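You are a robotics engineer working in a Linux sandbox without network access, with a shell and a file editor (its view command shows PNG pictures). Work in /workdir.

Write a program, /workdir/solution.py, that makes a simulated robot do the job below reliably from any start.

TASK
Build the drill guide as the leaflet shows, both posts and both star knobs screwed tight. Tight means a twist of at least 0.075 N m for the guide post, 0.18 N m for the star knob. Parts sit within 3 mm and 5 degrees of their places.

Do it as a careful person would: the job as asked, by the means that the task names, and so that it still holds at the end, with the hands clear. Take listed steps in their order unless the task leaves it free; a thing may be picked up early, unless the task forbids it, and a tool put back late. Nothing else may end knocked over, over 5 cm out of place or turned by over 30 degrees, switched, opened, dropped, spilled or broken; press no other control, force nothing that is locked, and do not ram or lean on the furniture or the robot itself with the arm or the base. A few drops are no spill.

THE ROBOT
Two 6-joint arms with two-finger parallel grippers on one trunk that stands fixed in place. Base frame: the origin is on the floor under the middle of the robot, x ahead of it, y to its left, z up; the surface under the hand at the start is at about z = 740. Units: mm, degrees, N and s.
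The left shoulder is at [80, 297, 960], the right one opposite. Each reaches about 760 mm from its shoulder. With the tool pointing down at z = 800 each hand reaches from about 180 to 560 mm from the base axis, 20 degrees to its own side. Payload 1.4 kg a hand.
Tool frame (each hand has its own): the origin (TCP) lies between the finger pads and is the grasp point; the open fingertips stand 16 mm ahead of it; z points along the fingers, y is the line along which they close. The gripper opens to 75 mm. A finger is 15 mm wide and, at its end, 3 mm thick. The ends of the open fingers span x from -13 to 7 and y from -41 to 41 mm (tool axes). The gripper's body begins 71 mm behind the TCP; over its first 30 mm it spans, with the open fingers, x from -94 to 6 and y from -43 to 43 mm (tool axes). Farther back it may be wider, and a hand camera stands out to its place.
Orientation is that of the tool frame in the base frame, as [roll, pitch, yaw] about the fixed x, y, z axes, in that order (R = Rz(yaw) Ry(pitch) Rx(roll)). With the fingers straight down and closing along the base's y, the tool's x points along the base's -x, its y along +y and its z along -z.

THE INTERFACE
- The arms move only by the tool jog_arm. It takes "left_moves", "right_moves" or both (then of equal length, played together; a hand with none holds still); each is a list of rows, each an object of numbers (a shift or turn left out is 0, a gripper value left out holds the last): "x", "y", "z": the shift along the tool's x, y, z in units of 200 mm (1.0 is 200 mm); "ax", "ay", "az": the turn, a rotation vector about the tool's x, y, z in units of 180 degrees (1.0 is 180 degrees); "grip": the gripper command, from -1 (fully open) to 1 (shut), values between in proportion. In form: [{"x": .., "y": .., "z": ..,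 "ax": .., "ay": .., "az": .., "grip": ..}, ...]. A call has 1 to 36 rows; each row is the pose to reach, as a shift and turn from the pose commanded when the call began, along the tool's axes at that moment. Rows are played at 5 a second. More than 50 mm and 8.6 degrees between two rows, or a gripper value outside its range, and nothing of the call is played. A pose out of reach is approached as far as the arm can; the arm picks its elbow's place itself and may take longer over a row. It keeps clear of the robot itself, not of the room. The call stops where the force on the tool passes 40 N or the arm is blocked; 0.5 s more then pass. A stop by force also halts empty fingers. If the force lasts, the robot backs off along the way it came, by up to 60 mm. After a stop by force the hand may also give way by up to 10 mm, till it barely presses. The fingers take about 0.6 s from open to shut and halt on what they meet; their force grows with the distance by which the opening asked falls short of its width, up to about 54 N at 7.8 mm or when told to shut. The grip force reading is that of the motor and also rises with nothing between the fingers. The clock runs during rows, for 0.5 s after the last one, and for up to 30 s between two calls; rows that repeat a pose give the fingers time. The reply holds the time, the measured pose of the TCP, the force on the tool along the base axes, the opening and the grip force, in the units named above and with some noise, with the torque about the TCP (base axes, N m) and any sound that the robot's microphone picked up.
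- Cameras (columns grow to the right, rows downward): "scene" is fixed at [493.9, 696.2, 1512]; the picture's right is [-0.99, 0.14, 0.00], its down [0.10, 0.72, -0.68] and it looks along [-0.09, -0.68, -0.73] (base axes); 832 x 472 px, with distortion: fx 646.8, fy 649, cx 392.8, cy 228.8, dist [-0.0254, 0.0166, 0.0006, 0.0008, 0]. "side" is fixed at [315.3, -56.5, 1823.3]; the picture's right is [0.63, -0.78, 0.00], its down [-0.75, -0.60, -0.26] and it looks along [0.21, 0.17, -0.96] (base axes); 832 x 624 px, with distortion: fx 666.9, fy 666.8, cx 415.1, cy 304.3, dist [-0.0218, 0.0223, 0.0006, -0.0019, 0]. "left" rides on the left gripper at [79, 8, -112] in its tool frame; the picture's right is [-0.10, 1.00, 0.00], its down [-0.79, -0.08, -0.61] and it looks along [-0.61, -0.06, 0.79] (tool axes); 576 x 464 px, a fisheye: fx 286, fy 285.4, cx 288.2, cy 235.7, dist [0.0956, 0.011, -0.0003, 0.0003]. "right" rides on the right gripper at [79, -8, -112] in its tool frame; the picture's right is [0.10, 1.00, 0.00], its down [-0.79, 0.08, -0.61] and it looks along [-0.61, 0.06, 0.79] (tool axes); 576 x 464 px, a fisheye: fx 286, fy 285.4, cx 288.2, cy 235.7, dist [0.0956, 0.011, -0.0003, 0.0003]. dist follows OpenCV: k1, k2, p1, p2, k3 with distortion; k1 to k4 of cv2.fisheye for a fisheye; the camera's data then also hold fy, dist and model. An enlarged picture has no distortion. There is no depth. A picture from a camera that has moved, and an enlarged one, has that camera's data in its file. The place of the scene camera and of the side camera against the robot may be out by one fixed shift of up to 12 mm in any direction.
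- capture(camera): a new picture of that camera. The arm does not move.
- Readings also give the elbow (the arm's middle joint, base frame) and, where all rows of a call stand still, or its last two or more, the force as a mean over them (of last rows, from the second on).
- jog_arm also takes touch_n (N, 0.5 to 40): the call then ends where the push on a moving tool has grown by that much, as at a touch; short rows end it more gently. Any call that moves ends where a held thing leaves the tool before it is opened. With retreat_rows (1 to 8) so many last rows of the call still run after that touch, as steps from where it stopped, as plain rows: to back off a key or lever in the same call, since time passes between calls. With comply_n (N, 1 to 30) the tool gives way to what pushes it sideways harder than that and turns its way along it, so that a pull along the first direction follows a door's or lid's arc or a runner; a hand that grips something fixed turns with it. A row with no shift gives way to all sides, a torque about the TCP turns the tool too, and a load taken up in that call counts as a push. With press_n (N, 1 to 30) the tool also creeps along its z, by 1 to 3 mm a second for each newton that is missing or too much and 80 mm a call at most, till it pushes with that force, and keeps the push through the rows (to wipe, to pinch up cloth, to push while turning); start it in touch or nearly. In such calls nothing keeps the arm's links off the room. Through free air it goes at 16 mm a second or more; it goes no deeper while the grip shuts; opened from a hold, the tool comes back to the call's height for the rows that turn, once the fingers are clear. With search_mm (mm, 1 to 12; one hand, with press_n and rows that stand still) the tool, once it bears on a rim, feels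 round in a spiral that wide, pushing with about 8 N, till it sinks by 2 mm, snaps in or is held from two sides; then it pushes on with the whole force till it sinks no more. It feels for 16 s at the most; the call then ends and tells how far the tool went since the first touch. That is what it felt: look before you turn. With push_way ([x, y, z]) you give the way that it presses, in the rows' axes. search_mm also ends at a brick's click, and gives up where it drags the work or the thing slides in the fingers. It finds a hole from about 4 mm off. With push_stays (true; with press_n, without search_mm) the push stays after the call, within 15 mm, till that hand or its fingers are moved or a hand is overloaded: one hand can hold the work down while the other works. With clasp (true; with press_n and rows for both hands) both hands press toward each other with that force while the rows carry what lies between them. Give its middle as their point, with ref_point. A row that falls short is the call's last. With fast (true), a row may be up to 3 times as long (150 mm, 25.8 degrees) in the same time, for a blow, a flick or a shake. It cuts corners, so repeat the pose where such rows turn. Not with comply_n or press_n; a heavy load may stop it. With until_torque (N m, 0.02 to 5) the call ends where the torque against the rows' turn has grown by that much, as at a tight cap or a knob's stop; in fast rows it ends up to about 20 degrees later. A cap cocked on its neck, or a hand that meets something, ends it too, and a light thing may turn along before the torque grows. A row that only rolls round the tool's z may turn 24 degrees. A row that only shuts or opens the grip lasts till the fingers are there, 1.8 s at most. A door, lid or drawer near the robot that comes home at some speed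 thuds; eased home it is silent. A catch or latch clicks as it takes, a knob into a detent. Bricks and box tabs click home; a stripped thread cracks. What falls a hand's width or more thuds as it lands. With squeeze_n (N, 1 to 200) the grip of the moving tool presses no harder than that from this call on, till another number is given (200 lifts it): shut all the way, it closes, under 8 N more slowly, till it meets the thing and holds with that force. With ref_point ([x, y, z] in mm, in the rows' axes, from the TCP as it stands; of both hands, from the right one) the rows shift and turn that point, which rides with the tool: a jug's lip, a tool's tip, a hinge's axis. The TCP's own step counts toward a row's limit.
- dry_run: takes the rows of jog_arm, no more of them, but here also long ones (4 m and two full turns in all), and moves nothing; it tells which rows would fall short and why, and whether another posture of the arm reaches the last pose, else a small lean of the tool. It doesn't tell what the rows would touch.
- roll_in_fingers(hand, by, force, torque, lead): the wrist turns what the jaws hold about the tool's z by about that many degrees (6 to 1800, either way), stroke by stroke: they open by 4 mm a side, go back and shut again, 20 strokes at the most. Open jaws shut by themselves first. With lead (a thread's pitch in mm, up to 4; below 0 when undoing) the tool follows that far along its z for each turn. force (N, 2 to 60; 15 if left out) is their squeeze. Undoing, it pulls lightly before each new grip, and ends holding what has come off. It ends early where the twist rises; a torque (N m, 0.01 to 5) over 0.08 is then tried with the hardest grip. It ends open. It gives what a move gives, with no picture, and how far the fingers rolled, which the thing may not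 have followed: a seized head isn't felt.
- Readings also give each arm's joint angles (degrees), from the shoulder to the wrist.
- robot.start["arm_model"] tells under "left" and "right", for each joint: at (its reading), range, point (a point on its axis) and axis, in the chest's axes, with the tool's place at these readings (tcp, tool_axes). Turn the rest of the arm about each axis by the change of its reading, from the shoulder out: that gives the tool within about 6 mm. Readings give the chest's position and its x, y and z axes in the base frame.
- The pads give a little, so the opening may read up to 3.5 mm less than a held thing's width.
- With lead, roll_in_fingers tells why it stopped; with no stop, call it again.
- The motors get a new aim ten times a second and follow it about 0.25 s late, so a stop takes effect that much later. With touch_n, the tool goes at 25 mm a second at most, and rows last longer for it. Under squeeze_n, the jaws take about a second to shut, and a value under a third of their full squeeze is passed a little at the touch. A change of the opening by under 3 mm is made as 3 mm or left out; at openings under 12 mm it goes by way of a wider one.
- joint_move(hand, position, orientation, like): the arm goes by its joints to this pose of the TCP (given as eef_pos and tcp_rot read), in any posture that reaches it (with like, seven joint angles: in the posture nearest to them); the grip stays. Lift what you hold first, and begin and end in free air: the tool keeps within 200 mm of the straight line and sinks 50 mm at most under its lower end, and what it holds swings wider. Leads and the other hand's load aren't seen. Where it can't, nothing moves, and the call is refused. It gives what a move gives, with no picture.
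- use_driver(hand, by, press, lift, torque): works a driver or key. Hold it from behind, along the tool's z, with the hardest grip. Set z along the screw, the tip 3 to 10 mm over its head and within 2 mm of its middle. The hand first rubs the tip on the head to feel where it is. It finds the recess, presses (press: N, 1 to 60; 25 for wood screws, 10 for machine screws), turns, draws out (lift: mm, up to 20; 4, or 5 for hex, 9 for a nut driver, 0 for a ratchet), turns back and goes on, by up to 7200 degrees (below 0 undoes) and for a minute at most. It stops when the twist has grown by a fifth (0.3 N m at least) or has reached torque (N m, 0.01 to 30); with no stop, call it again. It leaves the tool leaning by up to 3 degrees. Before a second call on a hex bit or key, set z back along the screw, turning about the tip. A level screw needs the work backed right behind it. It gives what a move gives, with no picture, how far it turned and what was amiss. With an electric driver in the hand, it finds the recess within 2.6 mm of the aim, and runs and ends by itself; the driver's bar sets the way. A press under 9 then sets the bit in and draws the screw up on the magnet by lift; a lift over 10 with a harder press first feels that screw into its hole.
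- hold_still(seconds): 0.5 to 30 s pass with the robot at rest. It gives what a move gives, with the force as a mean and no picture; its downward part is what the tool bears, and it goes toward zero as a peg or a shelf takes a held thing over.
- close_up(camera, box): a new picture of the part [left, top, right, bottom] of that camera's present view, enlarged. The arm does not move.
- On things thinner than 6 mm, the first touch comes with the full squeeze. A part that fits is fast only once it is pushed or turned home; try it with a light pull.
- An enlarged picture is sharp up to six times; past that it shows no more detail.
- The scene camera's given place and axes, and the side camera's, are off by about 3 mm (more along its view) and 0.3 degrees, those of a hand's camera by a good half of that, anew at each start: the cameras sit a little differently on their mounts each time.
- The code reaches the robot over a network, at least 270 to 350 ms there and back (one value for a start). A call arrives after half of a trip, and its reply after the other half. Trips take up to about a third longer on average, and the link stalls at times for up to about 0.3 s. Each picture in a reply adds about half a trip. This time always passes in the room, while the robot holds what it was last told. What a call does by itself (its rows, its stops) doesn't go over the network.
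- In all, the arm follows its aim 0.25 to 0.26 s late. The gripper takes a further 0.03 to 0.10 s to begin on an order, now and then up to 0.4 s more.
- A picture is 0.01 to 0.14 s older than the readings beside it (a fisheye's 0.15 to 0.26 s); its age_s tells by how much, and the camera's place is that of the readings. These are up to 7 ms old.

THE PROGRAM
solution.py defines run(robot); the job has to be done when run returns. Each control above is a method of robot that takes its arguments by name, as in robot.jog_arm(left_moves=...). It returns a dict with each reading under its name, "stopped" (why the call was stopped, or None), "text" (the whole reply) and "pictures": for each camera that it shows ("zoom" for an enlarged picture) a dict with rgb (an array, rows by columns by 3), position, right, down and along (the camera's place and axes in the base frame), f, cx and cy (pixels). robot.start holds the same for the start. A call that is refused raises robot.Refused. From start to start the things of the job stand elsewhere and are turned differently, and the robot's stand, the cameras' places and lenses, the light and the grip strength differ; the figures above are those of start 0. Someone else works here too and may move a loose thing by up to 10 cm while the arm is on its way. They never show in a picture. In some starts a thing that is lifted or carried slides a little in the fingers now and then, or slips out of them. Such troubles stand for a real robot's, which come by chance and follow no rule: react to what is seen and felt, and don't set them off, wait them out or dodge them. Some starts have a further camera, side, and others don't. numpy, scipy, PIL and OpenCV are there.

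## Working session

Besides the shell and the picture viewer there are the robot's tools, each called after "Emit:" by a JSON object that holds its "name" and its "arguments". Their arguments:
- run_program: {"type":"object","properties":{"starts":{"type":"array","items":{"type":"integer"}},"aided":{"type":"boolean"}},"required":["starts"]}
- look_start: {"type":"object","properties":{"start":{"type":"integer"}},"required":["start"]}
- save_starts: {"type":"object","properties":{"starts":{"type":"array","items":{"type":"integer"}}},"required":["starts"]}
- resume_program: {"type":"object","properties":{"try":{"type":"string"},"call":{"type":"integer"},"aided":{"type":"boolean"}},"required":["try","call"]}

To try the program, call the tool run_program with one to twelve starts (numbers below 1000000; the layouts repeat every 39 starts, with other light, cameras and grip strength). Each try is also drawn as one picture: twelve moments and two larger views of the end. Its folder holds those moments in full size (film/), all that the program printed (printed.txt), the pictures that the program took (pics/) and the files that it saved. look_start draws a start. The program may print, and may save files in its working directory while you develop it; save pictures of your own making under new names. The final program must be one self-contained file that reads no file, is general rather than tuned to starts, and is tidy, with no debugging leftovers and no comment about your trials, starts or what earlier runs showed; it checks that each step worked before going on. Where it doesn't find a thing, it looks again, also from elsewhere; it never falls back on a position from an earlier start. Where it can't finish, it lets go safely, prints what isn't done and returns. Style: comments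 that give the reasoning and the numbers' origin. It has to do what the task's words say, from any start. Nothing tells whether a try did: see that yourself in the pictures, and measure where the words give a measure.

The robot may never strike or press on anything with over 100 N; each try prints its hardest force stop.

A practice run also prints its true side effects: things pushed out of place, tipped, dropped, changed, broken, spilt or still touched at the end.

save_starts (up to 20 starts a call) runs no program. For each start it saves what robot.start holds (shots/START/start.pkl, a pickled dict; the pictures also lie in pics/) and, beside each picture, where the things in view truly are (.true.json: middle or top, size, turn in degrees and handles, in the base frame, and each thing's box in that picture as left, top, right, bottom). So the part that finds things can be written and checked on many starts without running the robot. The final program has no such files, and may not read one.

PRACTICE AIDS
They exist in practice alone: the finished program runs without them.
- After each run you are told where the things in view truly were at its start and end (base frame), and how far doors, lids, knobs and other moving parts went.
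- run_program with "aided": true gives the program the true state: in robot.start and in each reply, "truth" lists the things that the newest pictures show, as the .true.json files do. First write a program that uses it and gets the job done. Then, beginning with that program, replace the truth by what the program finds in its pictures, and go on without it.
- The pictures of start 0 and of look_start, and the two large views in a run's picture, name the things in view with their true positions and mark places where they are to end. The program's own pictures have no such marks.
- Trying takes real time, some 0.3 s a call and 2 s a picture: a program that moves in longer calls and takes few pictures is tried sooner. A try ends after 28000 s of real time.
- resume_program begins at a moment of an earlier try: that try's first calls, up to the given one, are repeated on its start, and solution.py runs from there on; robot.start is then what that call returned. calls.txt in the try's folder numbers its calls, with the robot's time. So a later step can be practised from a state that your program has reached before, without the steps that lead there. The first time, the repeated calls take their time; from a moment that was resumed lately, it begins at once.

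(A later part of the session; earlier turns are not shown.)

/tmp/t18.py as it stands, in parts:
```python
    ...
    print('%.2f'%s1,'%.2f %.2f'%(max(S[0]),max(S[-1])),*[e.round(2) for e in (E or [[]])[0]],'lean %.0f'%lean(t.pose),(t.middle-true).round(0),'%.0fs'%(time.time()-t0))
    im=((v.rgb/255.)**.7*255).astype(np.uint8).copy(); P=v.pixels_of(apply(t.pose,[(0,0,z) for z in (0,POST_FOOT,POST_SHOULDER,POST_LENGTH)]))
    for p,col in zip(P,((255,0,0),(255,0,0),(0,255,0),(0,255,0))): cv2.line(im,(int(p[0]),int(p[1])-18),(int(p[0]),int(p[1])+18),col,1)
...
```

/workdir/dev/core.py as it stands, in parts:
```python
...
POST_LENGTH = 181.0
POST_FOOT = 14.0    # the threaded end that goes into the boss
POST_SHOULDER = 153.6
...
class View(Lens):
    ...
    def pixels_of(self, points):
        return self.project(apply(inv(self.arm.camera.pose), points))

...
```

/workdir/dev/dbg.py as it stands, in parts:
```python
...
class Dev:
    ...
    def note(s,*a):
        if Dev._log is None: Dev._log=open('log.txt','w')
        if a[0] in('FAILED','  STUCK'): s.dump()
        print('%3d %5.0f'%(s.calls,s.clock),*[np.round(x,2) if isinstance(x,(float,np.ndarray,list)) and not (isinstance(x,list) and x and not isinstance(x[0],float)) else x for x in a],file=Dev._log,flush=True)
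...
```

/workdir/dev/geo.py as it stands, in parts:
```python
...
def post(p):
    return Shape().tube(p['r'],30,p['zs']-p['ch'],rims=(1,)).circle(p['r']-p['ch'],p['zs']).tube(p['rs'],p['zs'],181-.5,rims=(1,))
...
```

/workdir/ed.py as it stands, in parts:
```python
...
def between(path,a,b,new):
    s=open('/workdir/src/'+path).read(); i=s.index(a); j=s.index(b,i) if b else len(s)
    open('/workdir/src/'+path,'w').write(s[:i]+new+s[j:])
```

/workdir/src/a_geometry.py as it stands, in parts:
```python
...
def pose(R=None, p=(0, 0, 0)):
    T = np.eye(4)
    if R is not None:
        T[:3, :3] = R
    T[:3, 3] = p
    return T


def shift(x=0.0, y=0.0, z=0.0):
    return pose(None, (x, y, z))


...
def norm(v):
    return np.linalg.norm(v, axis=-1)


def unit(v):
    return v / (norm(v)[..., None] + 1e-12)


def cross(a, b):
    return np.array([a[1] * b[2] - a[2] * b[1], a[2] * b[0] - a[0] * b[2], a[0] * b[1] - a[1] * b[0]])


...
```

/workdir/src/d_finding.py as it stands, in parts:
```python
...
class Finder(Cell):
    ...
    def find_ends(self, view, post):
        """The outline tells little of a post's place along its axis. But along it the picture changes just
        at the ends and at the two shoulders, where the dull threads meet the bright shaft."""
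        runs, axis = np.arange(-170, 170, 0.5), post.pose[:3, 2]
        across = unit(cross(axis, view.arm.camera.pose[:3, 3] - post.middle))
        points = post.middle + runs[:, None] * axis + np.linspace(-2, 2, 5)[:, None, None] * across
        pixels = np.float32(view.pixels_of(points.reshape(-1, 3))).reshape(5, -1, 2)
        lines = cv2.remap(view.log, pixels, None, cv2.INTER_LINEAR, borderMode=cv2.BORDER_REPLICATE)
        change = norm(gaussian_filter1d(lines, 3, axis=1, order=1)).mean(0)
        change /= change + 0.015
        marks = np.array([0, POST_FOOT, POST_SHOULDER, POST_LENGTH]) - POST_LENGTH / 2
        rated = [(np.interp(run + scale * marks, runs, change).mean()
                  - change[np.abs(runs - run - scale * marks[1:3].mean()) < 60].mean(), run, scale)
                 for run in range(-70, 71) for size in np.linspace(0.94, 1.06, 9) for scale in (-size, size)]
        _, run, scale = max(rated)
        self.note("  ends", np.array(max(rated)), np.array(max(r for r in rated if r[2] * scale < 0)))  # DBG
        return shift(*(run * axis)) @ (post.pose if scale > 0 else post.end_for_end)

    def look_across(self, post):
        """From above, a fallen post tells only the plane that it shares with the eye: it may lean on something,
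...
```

```bash
cd /workdir; cat src/e_hands.py
```

```text
# ---------------------------------------------------------------------------------------------
# Taking parts and putting them in place
# ---------------------------------------------------------------------------------------------

TILTS = (0, 10, 20, 28, 36, 44, 52, 60)
ALL_ROUND = range(0, 360, 10)
ACROSS = [a + b for a in (0, 180) for b in range(-50, 51, 10)]      # fingers clear of the two posts
CREEP = 3.3     # mm that a press of 6 N or more goes through free air in each row but the first


class Grip:
    """How a kind of part is held: its width between the pads, how high over its foot the fingers
    end, the squeeze, the hand's best tilt, and the ways that it may point in the part's frame.
    A part that has fallen over is held at one of the waists, which are heights over its foot."""

    def __init__(self, width, low, squeeze, waists, tilt=10, azimuths=ALL_ROUND, lobes=0, flat=0):
        self.width, self.low, self.squeeze, self.waists = width, low, squeeze, waists
        self.tilt, self.azimuths = tilt, azimuths
        # Six-sided things: how much wider they are over their corners, and an azimuth that meets two
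        # flats. Taken at another, they turn in the fingers.
        self.lobes, self.flat = lobes, flat
        self.opening = min(width + lobes + 14, 75)

    def holds(self, gap):
        """Whether fingers that stopped at this gap are on the part. The pads give by up to 3.5 mm."""
        return self.width - 4 < gap < self.width + self.lobes + 2

    def way(self, azimuth, tilt, height=None, short=0):
        """The tool's pose in the part's frame. The fingers may stop some mm short of the hold."""
        c, s = np.cos(tilt * DEG), np.sin(tilt * DEG)
        if height is None and self.low is None:     # a post: its top is to stay 13 mm from the gripper
            height = POST_LENGTH - 46 / c - TIP[2] * c
        elif height is None:    # the fingertip's lowest corner is 4 mm beyond TIP and 6 mm aside
            height = self.low + 4 * c + 6 * s
        return tool_pose(UP * height, azimuth, tilt) @ shift(z=-TIP[2] - short)

    def off_flat(self, azimuth):
        """How far the part will turn in fingers that close on it at this azimuth."""
        return ((azimuth - self.flat + 30) % 60 - 30) * bool(self.lobes)

    def fallen_holds(self, shape, T):
        """The holds on a part that lies: from above, nearly level, and clear of the table."""
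        tips = [(x, side * (self.opening / 2 + y), 16) for x in (-6, 6) for y in (0, 2.6) for side in (-1, 1)]
        for azimuth, tilt, height in itertools.product(self.azimuths, range(-180, 180, 6), self.waists):
            tool = T @ self.way(azimuth, tilt, height)
            if tool[2, 2] < -0.55 and abs(tool[2, 1]) < 0.52:
                short = max(int(np.ceil((apply(tool, tips)[:, 2].min() - TABLE - 1.2) / tool[2, 2])), 0)
                # The pads still have to reach beyond the part's axis.
                if (4 - short) * abs(np.sin(tilt * DEG)) + 6 * abs(np.cos(tilt * DEG)) > 2.5 and short < 7:
                    half = (self.width + self.lobes) / 2 + 1.5
                    fingers = [(SHAPES["finger" + sign], tool @ shift(0, y, -short)) for sign, y in (("+", half), ("-", -half))]
                    if clearance(fingers, [(shape, T)], 1) > 0.3:
                        yield azimuth, tilt, height, short

    def choices(self, part, putting):
        """The cost, and the arguments for way(), of each hold on the part; cheapest first. The hand's
        tilt counts as it will be when the part is put in, or else as it is when it is taken."""
        T = part.pose
        holds = itertools.product(self.azimuths, TILTS, [None], [0]) if lean(T) < 12 else self.fallen_holds(part.shape, T)
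        costs = []
        for hold in holds:
            tool = T @ self.way(*hold)
            tilt = (hold[1] - self.tilt) / 12 if putting or lean(T) < 12 else (180 - lean(tool)) / 25
            costs.append((tilt ** 2 + (self.off_flat(hold[0]) / 7) ** 2 + (tool[2, 1] / 0.2) ** 2, hold))
        return sorted(costs, key=lambda pair: pair[0])


# At a tilt of 10 degrees a push from below goes through the wrist's axes. At other tilts the soft
# wrist gives way, and the part is carried sideways. Seats and springs want more tilt: with it the
# hand can take them farther down their posts.
GRIPS = {
    "base": Grip(57.7, 10.2, 54, [], 8, ACROSS),    # by the rim round its pocket
    "insert": Grip(44, 13.5, 35, [12, 18]), "bush": Grip(18.8, 22.5, 40, [25]),
    "post": Grip(12, None, 45, [90]), "seat": Grip(26, 2.5, 25, [7], 30), "spring": Grip(19.4, 28, 18, [32], 20),
    "carriage": Grip(10, 85.5, 54, [94], 15, lobes=1.5, flat=30),     # by its shank
    "yoke": Grip(71.7, 3, 40, [8], 10, ACROSS),
    "knob": Grip(25.5, 7, 35, [13], lobes=4),
}
# To move it about on the table, a fallen carriage is held by its chuck, and a post by either end too.
SHIFTING_GRIPS = dict(GRIPS, carriage=Grip(34, 28, 54, [28]), post=Grip(12, None, 54, [30, 85, 135]))


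class Place:
    """Where a part belongs, in the frame of the base. Coming down, the part has to pass narrow gates:
    each is the height of a rim in the work, and the play that the part has there. They stand at
    each x in mouths, and meet the part at under above its foot. A threaded part stands short of
    home by thread until it is screwed."""

    def __init__(self, base, kind, x, z, gates, mouths=None, under=0.0, thread=0.0):
        self.base, self.kind, self.local = base, kind, shift(x, 0, z)
        self.under, self.thread = under, thread
        self.gates = [(level - z - under, play) for level, play in gates]
        self.entry = self.gates[0][0]
        self.mouths = [shift(m, 0, gates[0][0]) for m in mouths or [x]]
        self.turns = (0, 180) if mouths else ALL_ROUND
        self.falls = kind in ("seat", "spring")     # it is let go on its post, and slides home
        # The height down to which the hand has to be able to follow the part, at least.
        self.followed = self.entry - 45 if self.falls else 35 * (kind == "carriage")
        self.part, self.tries, self.stuck, self.done = None, 0, 0, False

    @property
    def pose(self):
        return self.base.pose @ self.local

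    def watched(self):
        """For each mouth, the corners of the space round it."""
        corners = list(itertools.product((-13, 13), (-13, 13), (-10, 22)))
        return [apply(self.base.pose @ mouth, corners) for mouth in self.mouths]

    def miss(self, part):
        """How far the part is from here: mm sideways, mm above, and degrees of lean."""
        T = inv(self.pose) @ part.pose
        return norm(T[:2, 3]), T[2, 3], lean(T)


class Hands(Finder):
    # Planning --------------------------------------------------------------------------------

    def ease(self, arm, poses, gap, close):
        """How well the arm can work at all these poses: 0 with 14 mm of room, a straight wrist and
        a bent elbow. With the elbow nearly straight, its play puts the hand 5 mm off, unseen."""
        if any(apply(poses[0], SHAPES[name].skin)[:, 2].min() < TABLE + 2 for name in ("camera", "gripper")):
            return -np.inf
        postures = list(itertools.takewhile(lambda q: q is not None, map(arm.posture, poses)))
        if len(postures) < len(poses):
            return -np.inf
        room = min(self.room(arm, q, gap, 14, close, alone=True) for q in postures)
        if room < 2:
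            return -np.inf
        q = postures[0]
        cramped = any(arm.posture(T, 8) is None for T in poses)
        stretched = max(4.5 - min(arm.bend(q) for q in postures) / (10 * DEG), 0)
        return 6 * np.log(room / 14) - 1.5 * abs(q[5]) - 2 * abs(q[4] - np.pi / 2) - 2 * cramped - stretched ** 2

    def ease_of_taking(self, arm, part, grip, T):
        """For the tool at the pose T."""
        close = [part, part.parent] + self.of_kind("rest") * (part.kind == "carriage")
        return self.ease(arm, [T, self.stand_off(part, T), shift(z=35) @ T], grip.opening, close)

    def touched(self, part, place):
        """What the fingers and the part come close to at the place: all of the work but the far post."""
        return [part] + [t for t in self.family(place.base)
                         if t.kind != "post" or abs(t.local[0, 3] - place.local[0, 3]) < 70]

    def ease_of_putting(self, part, place, arm, way):
        """For the tool at that pose in the frame of the place."""
        poses = [shift(z=height) @ place.pose @ way for height in (place.entry + 22, place.followed)]
        return self.ease(arm, poses, GRIPS[part.kind].opening, self.touched(part, place))

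    def takes(self, part, grip, putting):
        """The grip's choices on the part as it is now, and how well an arm can take it by each."""
        T = part.pose
        return grip.choices(part, putting), functools.cache(
            lambda arm, *hold: self.ease_of_taking(arm, part, grip, T @ grip.way(*hold)))

    def plan(self, part, grip, takes, leaving, turns):
        """How best to take the part and leave it with one of these turns about its own axis: the score,
        the arm, the tool's pose in the part's frame, and the turn. Leaving rates an arm and a hold."""
        best, (choices, taking) = (-np.inf, None, None, None), takes
        for arm in sorted(self.arms, key=lambda a: norm(a.shoulder - part.middle)):
            for cost, (azimuth, *others) in choices:
                if -cost - 1 < best[0] or cost > 50:
                    break
                score = taking(arm, azimuth, *others) - cost
                if score > best[0]:
                    aligned = azimuth - grip.off_flat(azimuth)
                    ease, turn = max((leaving(arm, (aligned + turn) % 360, *others), turn) for turn in turns)
                    if score + ease > best[0]:
                        best = score + ease, arm, grip.way(azimuth, *others), turn
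                        hold = azimuth, *others  # DBG
            if best[0] > -8:
                break
        self.planned = best[1] and (part.kind, best[1].side, best[0], hold)  # DBG
        return best

    # Taking and setting down -----------------------------------------------------------------

    @staticmethod
    def way_out(part, T):
        """Tall things are come at and left along the fingers, as their tops are in the way above."""
        tall = part.kind in ("post", "spring") or (part.kind == "seat" and part.root.kind == "base")
        return -T[:3, 2] if tall else UP

    def stand_off(self, part, T):
        """Where the hand first looks at the part, before it goes to T. In a new posture it may be 12 mm
        off, so the fingertips stay above the top of a post."""
        far = 80 if part.kind == "post" and T[2, 2] < -0.9 else 50
        return shift(*(far * self.way_out(part, T))) @ T

    def back_off(self, arm, part, distance=30):
        self.move(arm, shift(*(distance * self.way_out(part, arm.pose))) @ arm.pose, pace=0.3)

    def check_hold(self, arm):
        """Measures anew how the part lies in the fingers, where it may have slid. False if it can't be seen."""
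        part = arm.held
        part.doubt(1.5)
        view = self.picture(arm, apply(part.pose, part.shape.skin), 20)

        def support(slide):
            with self.belief.trial():
                part.local = part.local @ shift(z=-slide)
                part.doubt(2 * bool(slide))
                return (part.support if self.fit(view, [part]) else 0) - 0.06 * bool(slide)

        # A post that has slid lengthwise still fits well where it was, so other heights are tried.
        if part.kind == "post" and lean(part.pose) < 45 and support(0) < 0.66:
            slide = max(range(0, 41, 8), key=support)
            self.note("  SLID", slide)  # DBG
            part.local = part.local @ shift(z=-slide)
            part.doubt(2 * bool(slide))
        return bool(self.fit(view, [part], doubts=(4, 12)))

    def release(self, arm):
        arm.held = None
        self.set_gap(arm, arm.grip.opening, rest=2)

    def grasp(self, arm, part, grip, way):
        """Takes the part with the tool at that pose in the part's frame, and lifts it clear."""
        expected, out = part.middle, self.way_out(part, part.pose @ way)
        self.park(self.other(arm))
        self.travel(arm, self.stand_off(part, part.pose @ way), grip.opening)
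        # It, or something beside it, may have been moved while the hand was on its way.
        part.loosen(spread(1 if part.parent else 3, 0, 0, 2 * bool(part.shape.period)))
        self.scan(arm)
        if not self.look(arm, [part], border=25, doubts=(6,)):
            raise Lost(part)
        if norm(part.middle - expected) > 25 or self.ease_of_taking(arm, part, grip, part.pose @ way) == -np.inf:
            raise Failed("things have moved round the %s" % part.kind)
        for height, within, pace in ((20, 1.2, 0.5), (0, 0.8, 0.3)):
            self.settle(arm, shift(*(height * out)) @ part.pose @ way, within, pace=pace)
            if not self.look(arm, [part], doubts=(2,)) and part.missed:
                self.back_off(arm, part, 50 - height)
                raise Lost(part)
        self.settle(arm, part.pose @ way, 1.5, pace=0.3)
        self.tell(part)  # DBG
        self.note("at grasp", difference(part.pose @ way, arm.pose) * [1, 1, 1, 57, 57, 57], arm.force, "err", arm.pose[:3, 3] - arm.read[:3, 3])  # DBG
        self.set_gap(arm, 0, squeeze_n=grip.squeeze)
        self.note("closed", arm.gap, self.reply[arm.side + "_gripper_force"], arm.force)  # DBG
        if not grip.holds(arm.gap):
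            self.set_gap(arm, grip.opening)
            self.back_off(arm, part, 50)
            raise Lost(part, "did not come between the fingers")
        out, start = part.pose[:3, 2] if part.parent else UP, part.middle
        part.hand_over(arm)
        arm.held, arm.grip, arm.source = part, grip, part.pose
        self.belief.loosen(part, spread(0.8, 0.5, 0.7, 2 * bool(part.shape.period)))
        # A post stands 28 mm deep in the rack. It may slide in the fingers, so its rise is measured.
        for _ in range(3):
            if (rise := (part.middle - start) @ out) < 35:
                self.move(arm, shift(*((48 - rise) * out)) @ arm.pose, pace=0.3, rest=2)
                self.check_hold(arm)
        self.note("lifted", arm.gap, arm.force, difference(inv(way), part.local) * [1, 1, 1, 57, 57, 57])  # DBG
        self.tell(part)  # DBG

    def lower(self, arm, goal, force=6):
        """Creeps down to the true pose goal, or until the hand pushes with that force."""
        for _ in range(5):
            before = arm.read
            path = arm.as_read(goal)[:3, 3] - before[:3, 3]
            depth = min(-path[2], 60)
            self.jog(arm, [arm.aim], rest=max(round(depth / CREEP), 1), press_n=force,
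                     push_way=(unit(path) @ before[:3, :3]).tolist())
            self.note("  lower", depth, difference(before, arm.read) * [1, 1, 1, 57, 57, 57], arm.force)  # DBG
            gone = before[2, 3] - arm.read[2, 3]
< truncated lines 267-271 >
...the pose T, on the table or on what it was taken from."""
        part = arm.held
        self.travel(arm, shift(z=32) @ T @ inv(part.local))
        self.check_hold(arm)
        self.settle(arm, shift(z=32) @ T @ inv(part.local), pace=0.3, tries=2)
        self.lower(arm, shift(z=-10) @ T @ inv(part.local))
        self.release(arm)
        stable = LYING.get(part.kind, 0) * (lean(T) > 45)
        if 5 < abs(lean(T) - stable) < 40 and part.shape.period != 180:     # let go at a slant, it tips
            T = part.shape.resting(apply(T, part.shape.bounds[0]), heading(T[:, 2]) + 90, stable)
        part.put(None, T, np.zeros(6))
        part.loosen(spread(4, 0.1, 0.05, 3 * bool(part.shape.period)) if lean(T) < 25 else spread(6, 1, 1.5, 8))
        self.back_off(arm, part, 50)
        if not self.look(arm, [part], border=25, doubts=(8,)):
            raise Lost(part)
        self.tell(part)  # DBG

    def carry(self, part, poses):
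        """Takes the part to the first of the poses on the table that a hand can bring it to, turned
        about its own axis in any way that leaves it the same. False if there is none."""
        grip, two_sided = SHIFTING_GRIPS[part.kind], part.shape.period == 180
        takes = self.takes(part, grip, False)
        for T in poses:
            @functools.cache
            def leaving(arm, *hold):
                tool = T @ grip.way(*hold)      # a round part can be turned so that the fingers open level
                return self.ease_of_taking(arm, part, grip, tool) if two_sided or abs(tool[2, 1]) < 0.15 else -np.inf

            _, arm, way, turn = self.plan(part, grip, takes, leaving, (0, 180) if two_sided else ALL_ROUND)
            if arm:
                self.note("relay", *self.planned, "to", T[:3, 3], "%.0f" % lean(T))  # DBG
                self.grasp(arm, part, grip, way)
                self.set_down(arm, T @ spun(turn))
                return True
        return False

    # Putting ---------------------------------------------------------------------------------

    def guides(self, place):
        """The parts of the work that show best where the place is."""
        kinds = ("base", "post", "yoke") if place.mouths[0][2, 3] > POST_LENGTH else ("base", "insert")
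        return [t for t in self.family(place.base) if t.kind in kinds]

    def put(self, arm, place):
        """Brings the held part over its place, lines it up by both hands' cameras, lowers it and lets go."""
        part, base, helper, guides = arm.held, place.base, self.other(arm), self.guides(place)
        # After a try that failed, the hand comes from a somewhat other side.
        ease, turn = max((self.ease_of_putting(part, place, arm, spun(turn) @ inv(part.local))
                          + self.random.normal(0, min(place.tries, 1)), turn) for turn in place.turns)
        place.tries += 1
        if ease == -np.inf or (place.tries > 2 and part.missed):
            self.set_down(arm, arm.source)
            raise Failed("the %s lay too badly in the fingers" % part.kind)

        def target():
            """If the part keeps landing on the rim, the pictures err to one side; so the next tries are
            1 mm back, ahead, to the left and to the right, as the hand points."""
            way = -unit(arm.pose[:3, 0] * [1, 1, 0])
            ahead, left = ((0, 0), (0, 0), (-1, 0), (1, 0), (0, 1), (0, -1))[place.stuck % 6]
            return shift(*(ahead * way + left * cross(UP, way))) @ place.pose @ spun(turn)

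        def goal(height):
            return shift(z=height) @ target() @ inv(part.local)

        def tell(tag):  # DBG
            T = inv(place.pose @ spun(turn)) @ part.pose  # DBG
            self.note("  " + tag, T[:3, 3], rotvec(T) / DEG, "F", arm.force, "gap", arm.gap)  # DBG

        def aside():
            """The worst sideways miss of the part at the mouths."""
            T = inv(target()) @ part.pose
            ends = np.array([(mouth[0, 3] - place.local[0, 3], 0, place.under) for mouth in place.mouths])
            return norm((apply(T, ends) - ends)[:, :2]).max()

        def above():
            return place.miss(part)[1]

        def overview(looking):
            """Whether the work was seen."""
            found = [t for eye in looking for t in self.look(eye, guides + [part], border=20, doubts=(4, 12))]
            return any(t in guides for t in found)

        def line_up(gate, play):
            self.settle(arm, goal(gate + 9), 1.5, apply(part.local, place.under * UP), pace=0.3)
            if gate == place.entry:
                for eye, points in itertools.product(eyes, place.watched()):
                    self.look(eye, guides + [part], points, 20, (3,))
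            tell("seen")  # DBG
            # A joint that reverses sticks for a while and bends the path. So every correction is
            # made on the way down, and the hand goes up again if the last one is not enough.
            for height in (6, 3.8, 2.4, 1.2, 9, 6, 3.8, 2.4, 1.2):
                self.move(arm, goal(gate + height), pace=0.3)
                self.note("    step", height, "%.2f %.2f" % (aside(), above() - gate))  # DBG
                if above() < gate + 3.5 and aside() < play / 2:
                    break
            tell("hover")  # DBG

        self.travel(arm, goal(place.entry + 22))
        if not self.check_hold(arm):
            raise Failed("the %s can't be made out in the fingers" % part.kind)
        base.doubt(1)
        eyes, seen = [arm], overview([arm])
        postures = [arm.posture(goal(h), -10) for h in (place.entry, max(place.entry - 100, 0))]
        at_work = [solid for q in postures if q is not None for solid in arm.solids(q)]
        if self.watch_from_aside(helper, np.vstack(place.watched()), guides + [part], at_work):
            eyes.append(helper)
            seen |= overview([helper])
        if not seen:
            raise Lost(base)
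        lowest = place.thread
        if place.followed:
            # The hand can follow only until the top of a post nears the gripper.
            lowest, close = place.gates[-1][0] - 6, self.touched(part, place)
            while lowest > 0 and (q := arm.posture(goal(lowest - 2), 2)) is not None and self.room(arm, q, None, 10, close) > 7:
                lowest -= 2
        deepest = lowest - 8 * (lowest <= place.thread)     # a part that is taken home is pressed there
        gates = list(place.gates)
        for attempt in itertools.count():
            gate, play = gates[0]
            line_up(gate, play)
            self.lower(arm, goal(gates[1][0] + 14 if gates[1:] else deepest))
            tell("down")  # DBG
            if gates[1:] and above() < gate - 8:
                gates, place.stuck = gates[1:], 0
                continue
            if place.falls and not gates[1:]:
                # If it has caught on the post's shoulder, it tips in once it is free.
                self.note("  CAUGHT" if above() > gate - 4 else "  passed")  # DBG
                if above() > gate - 4:
                    self.move(arm, shift(z=2) @ arm.pose, pace=0.3)
                break
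            base.doubt(1 + aside() / 2)
            part.doubt(1)
            seen = overview(eyes)
            tell("checked")  # DBG
            if (seen and not gates[1:] and above() < max(gate - 5, (gate + lowest) / 2)
                    and aside() < 4 and place.miss(part)[2] < 4):
                if above() > lowest + 3:
                    # It is in, and rubs: the hand goes to where the part now points, and pushes harder.
                    # What is still short of home after that slides there once it is let go.
                    self.note("  RUBS", above())  # DBG
                    self.move(arm, goal(above()), pace=0.3)
                    self.lower(arm, goal(deepest), 10)
                    tell("pushed")  # DBG
                break
            self.note("  STUCK", above())  # DBG
            astray = aside() > 4
            place.stuck += 1
            if not seen or astray or attempt > 7:
                self.move(arm, shift(z=max(place.entry + 22 - above(), 0)) @ arm.pose, pace=0.3)
                raise Failed("the %s would not go in" % part.kind) if seen else Lost(base)
            self.move(arm, shift(z=max(gate + 12 - above(), 0)) @ arm.pose, pace=0.3)
            base.doubt(0.7)
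            part.doubt(0.7)
        self.release(arm)
        part.put(base, place.local @ shift(z=place.thread) @ spun(turn), np.zeros(6))
        base.doubt(1)
        self.back_off(arm, part)
        self.confirm(place, part, eyes)

    def confirm(self, place, part, eyes):
        """Looks whether the part that was let go has settled in its place, or hangs at a gate."""
        poses = [part.local] + [shift(z=gate - place.thread) @ part.local for gate, _ in place.gates if gate > 15]
        sigma = spread(0.7, 1.5, 1.5, 2 * bool(part.shape.period))
        points = np.vstack([apply(place.base.pose @ T, part.shape.skin) for T in poses[:1] + poses[-1:]])
        views = [self.picture(eye, points, 25) for eye in eyes]
        for view in views:
            self.fit(view, self.guides(place), doubts=(4,))
        supports = []
        for T in poses:
            with self.belief.trial():
                part.put(place.base, T, sigma)
                supports.append(sum(part.support for view in views if self.fit(view, [part])))
        part.put(place.base, poses[np.argmax(supports)], sigma)
        for view in views:
            self.fit(view, [part])
        off, above, tilt = place.miss(part)
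        self.note("released", supports, np.array(place.miss(part)), self.true(part))  # DBG
        if not any(supports):
            lost = Lost(part, "is not in its place")
            self.forget(part)
            raise lost
        if off > 3 or above > place.thread + 3 or tilt > 6:
            raise Failed("the %s has not settled in its place" % part.kind)
        place.part, part.fitted = part, True

    # Screwing --------------------------------------------------------------------------------

    def sweep(self, arm, place):
        """The best strokes round the part's axis: their score, tilt, first azimuth and length."""
        part, grip, best = place.part, GRIPS[place.kind], (0, 0, 0, 0)
        close = [part] + [t for t in self.family(place.base) if t.kind == "yoke"]
        for tilt in TILTS[:5]:
            poses = [shift(*place.pose[:3, 3]) @ grip.way(a, tilt) for a in ALL_ROUND]
            postures = [arm.posture(T) for T in poses]
            free = [q is not None and arm.posture(self.stand_off(part, T)) is not None and arm.bend(q) > 35 * DEG
                    and self.room(arm, q, grip.opening, 16, close, True, part) > 15 for T, q in zip(poses, postures)]
            for i in np.flatnonzero(free):
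                n = 0
                while n < 16 and free[i - n - 1]:
                    n += 1
                roll = abs(postures[i - n // 2][5])
                best = max(best, (10 * n - 2.5 * abs(tilt - 10) - 10 * roll, tilt, 10 * i, 10 * n))
        return best

    def screw(self, place, pitch, tight, squeeze):
        """Turns the part clockwise, stroke by stroke, until it is home and the fingers slip on it."""
        part, grip = place.part, GRIPS[place.kind]
        (_, tilt, first, span), arm = max(((self.sweep(arm, place), arm) for arm in self.arms), key=lambda s: s[0])
        self.note("sweep", arm.side, tilt, first, span)  # DBG
        if span < 30:
            raise Failed("no room to turn the %s" % part.kind)
        helper, guides = self.other(arm), [t for t in self.family(place.base) if t.kind in ("base", "yoke")]

        def way(turned):
            return shift(*place.pose[:2, 3], part.pose[2, 3]) @ grip.way(first - turned, tilt)

        def arc(start, end):
            return [arm.as_read(way(a)) for a in np.linspace(start, end, 2 + int(abs(end - start) / 7.9))[1:]]

        def stroke(length, **options):
            """Grips, turns, lets go and goes back. Returns how far it turned before a stop, or None."""
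            place.base.doubt(1.2)
            self.belief.loosen(part, spread(0.05, 0.4, 0.1, 30 * bool(part.shape.period)))
            if not self.look(arm, guides + [part], doubts=(5,)):
                self.back_off(arm, part)
                raise Lost(place.base)
            self.settle(arm, way(0), 1.2, TIP, pace=0.5)
            self.set_gap(arm, 0, squeeze_n=squeeze, rest=0)
            if not grip.holds(arm.gap):
                self.set_gap(arm, grip.opening)
                self.back_off(arm, part)
                raise Failed("the fingers did not close on the %s" % part.kind)
            before = arm.pose
            stopped = self.jog(arm, arc(0, length), rest=0, press_n=8, push_way=(-arm.read[2, :3]).tolist(), **options)
            turned = -difference(before, arm.pose)[5] / DEG
            self.note("stroke", squeeze, "%.0f" % turned, bool(stopped), self.reply[arm.side + "_wrist_torque"][2], "dz %.1f" % (arm.pose[2, 3] - before[2, 3]), "gap", arm.gap, "left %.2f" % place.miss(part)[1], self.true(part), self.true(place.base))  # DBG
            self.jog(arm, [arm.aim] + arc(turned, 0), grip.opening, rest=0)
            part.local = part.local @ shift(z=-np.clip(place.miss(part)[1], 0, pitch * turned / 360)) @ spun(-turned)
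            return turned if stopped else None

        def is_home():
            """Twice the twist may also stop the hand early in the thread, so the height is measured anew."""
            self.belief.loosen(part, spread(0, 1.5, 0, 0))
            for eye in eyes:
                self.look(eye, guides + [part], foot, 20, (4,))
            self.note("  home?", place.miss(part)[1], part.support)  # DBG
            return place.miss(part)[1] < 2

        self.park(helper)
        self.travel(arm, self.stand_off(part, way(0)), grip.opening)
        at_work = [solid for a in np.linspace(0, span, 7) for solid in arm.solids(arm.posture(way(a), -10))]
        foot = apply(place.pose, list(itertools.product((-16, 16), (-16, 16), (-5, 25))))
        eyes = [arm] + [helper] * self.watch_from_aside(helper, foot, guides + [part], at_work)
        stops = 0
        for _ in range(int(1.5 * place.thread / pitch * 360 / span) + 5):
            turned = stroke(span, until_torque=tight)
            stops = 0 if turned is None else stops + 1 if turned < 45 else 1
            if stops >= 2 and is_home():
                break
        else:
            if not is_home():
                self.back_off(arm, part)
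                raise Failed("the %s does not go down its thread" % part.kind)
        # The torque reading is too rough to trust alone. Fingers that slip at this squeeze give
        # about twice the twist that is asked, and the thread bears much more.
        for _ in range(2):
            stroke(min(span, 65 if grip.lobes else 40))
        self.back_off(arm, part)
        self.note("screwed", np.array(place.miss(part)), self.true(part))  # DBG
```

```bash
cd /workdir; cat src/f_job.py; cat dev/lab.py
```

```text
# ---------------------------------------------------------------------------------------------
# The job
# ---------------------------------------------------------------------------------------------

POST_TOP = BOSS_TOP - POST_FOOT + POST_LENGTH
SHOULDER = BOSS_TOP - POST_FOOT + POST_SHOULDER
# The pitch in mm, the rise of the twist that ends a stroke in N m, and the squeeze in N. The task
# asks for 0.075 and 0.18 N m.
THREADS = {"post": (1.5, 0.1, 40), "knob": (1.0, 0.2, 24)}
# Here both hands reach the tops of both posts with the fingers nearly upright.
WORK_SPOT = np.array([360.0, 0.0])


class Job(Hands):
    def __init__(self, robot):
        super().__init__(robot)
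        self.steps = []

    @staticmethod
    def leaflet(base):
        """The leaflet's steps, in their order. The play at a gate includes the chamfers."""
        both = (-POST_X, POST_X)
        return ([Place(base, "insert", 0, POCKET_FLOOR, [(16, 1.9)]), Place(base, "bush", 0, 9, [(29, 2.0)])]
                + [Place(base, "post", x, BOSS_TOP - POST_FOOT, [(BOSS_TOP, 1.7)], thread=4.8) for x in both]
                + [Place(base, "seat", x, BOSS_TOP, [(POST_TOP, 4), (SHOULDER, 1.2)]) for x in both]
                + [Place(base, "spring", x, BOSS_TOP + 14, [(POST_TOP, 4), (SHOULDER, 2)]) for x in both]
                + [Place(base, "carriage", 0, 47, [(POST_TOP, 3.5), (SHOULDER, 1.5)], both, under=48),
                   Place(base, "yoke", 0, SHOULDER + 0.7, [(POST_TOP, 0.9)], both)]
                + [Place(base, "knob", x, SHOULDER + 16.7, [(POST_TOP, 1.0)], thread=6.3) for x in both])

    def persist(self, action, *arguments, tries=8):
        """Does a step, and begins it anew after a trouble; what was lost is sought first."""
        lost = None
        for left in reversed(range(tries)):
            try:
                if lost:
                    self.search(lost.kind, lost.near)
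                return action(*arguments)
            except Failed as trouble:
                self.note("FAILED", trouble)  # DBG
                if not left:
                    raise
                print("Trying again:", trouble)
                lost = trouble if isinstance(trouble, Lost) else None

    def free_room(self, part, T, enough):
        """How far the part, in the pose T, would be from all other things."""
        return clearance([(part.shape, T)], [(t.shape, t.pose) for t in self.things if t is not part], enough)

    def draw_base_near(self):
        """Sets the bare base square before the robot, where there is room round it."""
        if not self.of_kind("base"):
            self.search("base", WORK_SPOT)
        base = self.of_kind("base")[0]

        def cost(T):
            askew = np.arcsin(abs(T[0, 0])) / DEG
            return norm(T[:2, 3] - WORK_SPOT) + askew + 3 * (35 - self.free_room(base, T, 35))

        poses = [base.shape.resting(WORK_SPOT + (x, y), turn, 0) for x in range(-40, 61, 20)
                 for y in range(-60, 61, 20) for turn in (75, 90, 105)]
        T = min((T for T in poses if self.free_room(base, T, 35) > 15), key=cost, default=base.pose)
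        self.note("spot", T[:2, 3], heading(T[:, 0]), cost(T), cost(base.pose))  # DBG
        for arm in self.arms:
            if arm.held:
                return self.set_down(arm, T @ spun(180 * (base.pose[:3, 0] @ T[:3, 0] < 0)))
        if cost(T) < cost(base.pose) - 25:
            self.carry(base, [T])

    def rearrange(self, part, plan):
        """Lays a part that can't be built in as it lies somewhere handier: upright if a hand can do
        that, and else where the plan for it is best. The table leaves the hand about 85 degrees to
        swing through, so a part that is upside down is laid on its side first."""
        standing = {"post": (), "carriage": (), "spring": (0,), "bush": (0,)}.get(part.kind, (0, 10, 18))
        spots = []
        for arm in sorted(self.arms, key=lambda a: norm(a.shoulder - part.middle)):
            side = np.sign(arm.shoulder[1])
            points = [np.array([x, side * y]) for x in range(280, 521, 40) for y in range(160, 481, 40)]
            spot = max(points, key=lambda p: self.free_room(part, part.shape.resting(p, 0, 0), 150)
                       - norm(p - [420, side * 300]) / 4)
            spots.append((spot, heading(arm.shoulder[:2] - spot) + 90))

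        def poses(tilt):
            found = [part.shape.resting(spot, azimuth + turn, tilt)
                     for spot, azimuth in spots for turn in range(0, 360, 45 if tilt else 360)]
            return [T for T in found if self.free_room(part, T, 12) > 10]

        def prospect(T):
            with self.belief.trial():
                part.put(None, T, np.zeros(6))
                return plan(part)[0]

        if lean(part.pose) > 135:
            return self.carry(part, (T for tilt in (90, 100, 108) for T in poses(tilt)))
        return (self.carry(part, (T for tilt in standing for T in poses(tilt)))
                or lean(part.pose) > 45 and self.carry(part, sorted(poses(LYING[part.kind]), key=prospect, reverse=True)))

    def fetch(self, place):
        """Returns the arm that holds a part for the place, picking one up if need be."""
        for arm in self.arms:
            if arm.held:
                return arm
        grip = GRIPS[place.kind]

        @functools.cache
        def leaving(part, arm, *hold):
            return self.ease_of_putting(part, place, arm, grip.way(*hold))

        def plan(part):
            return self.plan(part, grip, self.takes(part, grip, True), functools.partial(leaving, part), place.turns)

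        # A part is laid elsewhere once if the hold on it would be very poor, and again if there is none.
        for least in (-30, -np.inf, -np.inf, None):
            if not self.loose(place.kind):
                self.search(place.kind, place.pose[:3, 3])
            parts = self.loose(place.kind)
            # One that hangs in the work has to be dealt with first.
            parts = [part for part in parts if part.root is place.base] or parts
            (score, arm, way, _), part = max(((plan(part), part) for part in parts), key=lambda pair: pair[0][0])
            arm and plan(part) and self.note("plan", *self.planned)  # DBG
            if least is None or score > least or not self.rearrange(part, plan):
                break
        if arm is None:
            raise Lost(part, "can't be brought to its place from where it seems to be")
        self.grasp(arm, part, grip, way)
        return arm

    def build_in(self, place):
        if place.part is None:
            arm = self.fetch(place)
            try:
                self.put(arm, place)
            except Slipped as slip:
                if norm((slip.near - place.pose[:3, 3])[:2]) > 30:
                    raise
                # It fell right over its place, and may have gone in.
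                part = Thing(self.belief, place.kind, place.base, place.local @ shift(z=place.thread), np.zeros(6))
                self.things = self.things + [part]
                self.release(arm)
                self.back_off(arm, part)
                place.base.doubt(3)
                self.confirm(place, part, [arm])
        if place.thread:
            self.screw(place, *THREADS[place.kind])
        place.done = True

    def build(self):
        self.persist(self.survey, tries=2)
        self.persist(self.draw_base_near, tries=5)
        self.steps = self.leaflet(self.of_kind("base")[0])
        for place in self.steps:
            self.note("=====", place.kind)  # DBG
            self.persist(self.build_in, place)

    def clear_away(self):
        """Puts back what a hand still holds, or else sets it down where it is, and takes both hands away."""
        for arm in self.arms:
            with contextlib.suppress(Failed):
                if arm.held:
                    self.set_down(arm, arm.source)
            with contextlib.suppress(Failed):
                if part := arm.held:
                    self.lower(arm, shift(z=TABLE - arm.pose[2, 3]) @ arm.pose)
                    self.release(arm)
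                    part.hand_over(None)
                    self.back_off(arm, part, 50)
            with contextlib.suppress(Failed):
                self.park(arm)


def run(robot):
    job = Job(robot)
    try:
        job.build()
    except Failed as trouble:
        print("Stopped:", trouble)
    job.clear_away()
    undone = [place.kind for place in job.steps if not place.done] if job.steps else ["the whole guide"]
    print("Not done: " + ", ".join(undone) if undone else "The drill guide is built.")
"""Fits things to one recorded picture, offline."""
from errdata import *
import sys; sys.path.insert(0,'/tmp')
def find(run,ov):
    o=cv2.imread(sorted(glob.glob(f'/workdir/runs/{run}/ov/{ov}*'))[-1]); best=None; s=lambda i:cv2.resize(i,(40,40),interpolation=cv2.INTER_AREA)
    c=int(ov[:4]); fs=[f for f in sorted(glob.glob(f'/workdir/runs/{run}/pics/*.png')) if c-3<=int(os.path.basename(f).split('_')[0])<=c*1.35+10]
    for f in fs:
        i=cv2.imread(f)
        if i.shape==o.shape:
            d=np.abs(s((i/255.)**0.7*255)-s(o)).mean()
            if best is None or d<best[0]: best=d,f
    return best[1]
def scene(run,f,side,gap=75,loose=1):
    n=int(run.split('start')[1])%39; start=pickle.load(open(f'/workdir/shots/{n}/start.pkl','rb')); pic=json.load(open(f[:-3]+'json'))
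    c=Cell.__new__(Cell); c.belief=Belief(); c.note=c.draw=lambda *a:None; c.fixtures=[]; c.things=[]
    a=FreeArm(c.belief,side,start); c.arms=[a,a]; a.solids=lambda s=a.solids:s()[:3]; a.read=camera_pose(pic)@inv(a.mount); a.gap=gap
    c.belief.reset(a,a.ERRORS*loose)
    pic['rgb']=np.array(Image.open(f).convert('RGB')); v=View(pic,a); a.table_tint=np.median(v.tint,(0,1))
    return c,a,v
from dbg import *
def snap(path):
    d,pic,side,idx,a,k=pickle.load(open('/workdir/runs/'+path,'rb'))
    c=Job.__new__(Job); c.__dict__.update(d); c.note=c.draw=c.tell=lambda *a:None
    arm=c.arms[side=='right']; v=View(pic,arm); c.picture=lambda *a,**k:v
    return c,arm,v,[c.things[i] for i in idx],a,k
def show(c,v,things,name,k=1):
    overlay(v,things,lambda t:c.blockers(v.arm,t),'/workdir/pics/'+name+'.png',k=k)
```

```bash
cd /workdir; grep -n "POST_" src/a_geometry.py | head -20; sed -i 's/np.linspace(0.94, 1.06, 9)/np.linspace(0.8, 1.24, 34)/' src/d_finding.py; ./build.sh; python3 /tmp/t18.py
```

```text
268:POST_X = 60.0       # from the middle of the base to each post
272:POST_LENGTH = 181.0
273:POST_FOOT = 14.0    # the threaded end that goes into the boss
274:POST_SHOULDER = 153.6
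285:    for x in (-POST_X, POST_X):
306:    s = Shape("steel").tube(6 * k, POST_FOOT, POST_SHOULDER - 1).tube(4.9 * k, 0.5, POST_FOOT)
307:    s.tube(2.95 * k, POST_SHOULDER, POST_LENGTH - 0.5).circle(2.7 * k, POST_LENGTH - 0.3)
308:    s.circle(6 * k, POST_SHOULDER - 1).circle(5 * k, POST_SHOULDER)
309:    return s.circle(6 * k, POST_FOOT).circle(4.6 * k, 0.3)
330:        x = k * POST_X
354:        x = k * POST_X
32 0122_l 88 0.00 (576, 576, 3) 
41 0134_r 95 0.46 (576, 576, 3) 0.60 0.00 0.00 lean 90 [ 1. 14. -3.] 1s
41 0163_l 105 0.77 (576, 576, 3) 0.59 0.45 0.46 [ 0.58 -1.    1.23] [ 0.58  7.   -1.09] lean 80 [-9.  8.  6.] 1s
41 0300_l 105 0.77 (576, 576, 3) 0.60 0.46 0.43 [  0.59 -13.     1.21] [ 0.59 -6.   -1.09] lean 80 [-5.  8.  7.] 1s
43 0113_r 82 0.00 (576, 576, 3) 
43 0315_r 101 0.71 (576, 576, 3) 0.36 0.41 0.00 [  0.55 -46.    -1.2 ] [  0.55 -24.     1.08] lean 99 [21. -5. -3.] 1s
44 0126_l 90 0.75 (576, 576, 3) 0.75 0.70 0.65 [  0.64 -10.     1.17] [  0.48 -27.    -1.19] lean 93 [ 13. -22.  -3.] 1s
44 0185_l 90 0.72 (576, 576, 3) 0.79 0.67 0.63 [  0.65 -10.     1.17] [  0.43 -11.    -1.15] lean 94 [ 18. -19.  -2.] 1s
45 0105_l 90 0.00 (576, 576, 3) 
45 0156_r 90 0.73 (576, 576, 3) 0.71 0.80 0.77 [ 0.7  -6.    1.09] [  0.41 -26.    -1.19] lean 91 [ 1.  2. -8.] 1s
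46 0136_l 90 0.75 (576, 576, 3) 0.59 0.57 0.47 [  0.5 -15.    1.2] [  0.36 -16.    -1.19] lean 82 [ 15. -26.  -6.] 1s
46 0210_r 90 0.51 (576, 576, 3) 0.60 0.60 0.57 [0.56 0.   1.01] [  0.33 -17.    -1.17] lean 90 [-10. -16.   2.] 1s
47 0151_l 90 0.73 (576, 576, 3) 0.68 0.78 0.73 [ 0.7  -6.    1.11] [ 0.41 -5.   -1.09] lean 94 [ 6.  9. -4.] 1s
47 0210_r 90 0.76 (576, 576, 3) 0.71 0.62 0.59 [ 0.65 12.    1.11] [ 0.36 19.   -1.2 ] lean 92 [15.  7. -2.] 1s
```

```bash
cd /workdir; cat > /tmp/e1.py <<'EOF'
from ed import *
between('d_finding.py','    def find_ends(self','    def look_across(self','''    def find_ends(self, view, post):
        """The outline tells little of a post's place along its axis. But along it the picture changes just at
        the ends and at the two shoulders, and it is grey on the threads but mostly not beyond them."""
        runs, axis = np.arange(-200, 200, 0.5), post.pose[:3, 2]
        across = unit(cross(axis, view.arm.camera.pose[:3, 3] - post.middle))
        points = post.middle + runs[:, None] * axis + np.linspace(-2, 2, 5)[:, None, None] * across
        pixels = np.float32(view.pixels_of(points.reshape(-1, 3))).reshape(5, -1, 2)
        log, tint = (cv2.remap(image, pixels, None, cv2.INTER_LINEAR, borderMode=cv2.BORDER_REPLICATE)
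                     for image in (view.log, view.tint))
        change = norm(gaussian_filter1d(log, 3, axis=1, order=1)).mean(0)
        change /= change + 0.015
        grey = np.exp(-(norm(tint - np.median(tint[:, np.abs(runs) < 40], (0, 1))) / 0.13) ** 2).mean(0)
        self.strip = view, post.middle + runs[:, None] * axis, across, grey, change  # DBG
        marks = np.array([0, POST_FOOT, POST_SHOULDER, POST_LENGTH])
        ends = np.r_[3:12:2, POST_LENGTH - np.r_[3:12:2]]

        def rating(run, scale):
            def mean(profile, heights):
                return np.interp(run + scale * (heights - POST_LENGTH / 2), runs, profile).mean()
            return (mean(change, marks) - mean(change, np.linspace(20, 148, 50))
                    + (mean(grey, ends) - mean(grey, ends + 14 * np.sign(ends - 90))) / 2)

        rated = [(rating(run, scale), run, scale)
                 for run in range(-70, 71) for size in np.linspace(0.8, 1.24, 34) for scale in (-size, size)]
        _, run, scale = max(rated)
        self.note("  ends", np.array(max(rated)), np.array(max(r for r in rated if r[2] * scale < 0)))  # DBG
        return shift(*(run * axis)) @ (post.pose if scale > 0 else post.end_for_end)

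''')
EOF
PYTHONPATH=. python3 /tmp/e1.py; ./build.sh
python3 - <<'EOF'
s=open('/tmp/t18.py').read()
a=s.index("    im=((v.rgb"); b=s.index("tiles+=")
s=s[:a]+'''    if not E: continue
    _,P,ac,grey,ch=c.strip; pts=P[None]+np.arange(-10,10,.5)[:,None,None]*ac
    im=cv2.remap(((v.rgb/255.)**.7*255).astype(np.uint8),np.float32(v.pixels_of(pts.reshape(-1,3))).reshape(40,-1,2),None,1)
    pl=np.zeros((30,800,3),np.uint8)
    for prof,col in ((grey,(255,255,255)),(ch,(255,255,0))): cv2.polylines(pl,[np.c_[np.arange(800),29-28*prof].astype(np.int32)],False,col)
    _,r,sc=E[0][0]
    for z,col in zip((0,POST_FOOT,POST_SHOULDER,POST_LENGTH),((255,0,0),(255,0,0),(0,255,0),(0,255,0))):
        x=int(400+2*(r+sc*(z-POST_LENGTH/2))); cv2.line(im,(x,0),(x,6),col,2)
    tiles.append(np.vstack([im,pl]))
cv2.imwrite('/workdir/pics/m.png',np.vstack(tiles)[...,::-1])
'''
open('/tmp/t18.py','w').write(s)
EOF
python3 /tmp/t18.py | grep lean
```

```text
41 0134_r 95 0.46 (576, 576, 3) 0.60 0.00 0.00 lean 90 [ 1. 14. -3.] 1s
41 0163_l 105 0.77 (576, 576, 3) 0.59 0.45 0.51 [ 0.73  3.   -0.97] [ 0.59 -9.    1.07] lean 99 [-5.  7.  7.] 1s
41 0300_l 105 0.77 (576, 576, 3) 0.60 0.46 0.51 [  0.73 -12.    -0.97] [  0.61 -22.     1.08] lean 100 [-4.  6.  7.] 1s
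43 0315_r 101 0.71 (576, 576, 3) 0.36 0.41 0.00 [  0.89 -23.     1.07] [  0.62 -22.    -1.05] lean 99 [21. -5. -3.] 1s
44 0126_l 90 0.75 (576, 576, 3) 0.75 0.70 0.65 [  0.95 -10.     1.17] [ 0.68 -9.   -1.15] lean 93 [ 13. -22.  -3.] 1s
44 0185_l 90 0.72 (576, 576, 3) 0.79 0.67 0.63 [  0.97 -10.     1.17] [  0.73 -11.    -1.15] lean 94 [ 18. -19.  -2.] 1s
45 0156_r 90 0.73 (576, 576, 3) 0.71 0.80 0.77 [ 1.03 -6.    1.09] [ 0.66 -7.   -1.07] lean 91 [ 1.  2. -8.] 1s
46 0136_l 90 0.75 (576, 576, 3) 0.59 0.57 0.47 [  0.81 -15.     1.2 ] [  0.66 -16.    -1.19] lean 82 [ 15. -26.  -6.] 1s
46 0210_r 90 0.51 (576, 576, 3) 0.60 0.60 0.57 [0.86 0.   1.01] [ 0.53 -1.   -0.99] lean 90 [-10. -16.   2.] 1s
47 0151_l 90 0.73 (576, 576, 3) 0.68 0.78 0.73 [ 1.   -6.    1.11] [ 0.7  -5.   -1.09] lean 94 [ 6.  9. -4.] 1s
47 0210_r 90 0.76 (576, 576, 3) 0.71 0.62 0.59 [ 1.01 12.    1.11] [ 0.68 12.   -1.11] lean 92 [15.  7. -2.] 1s
```

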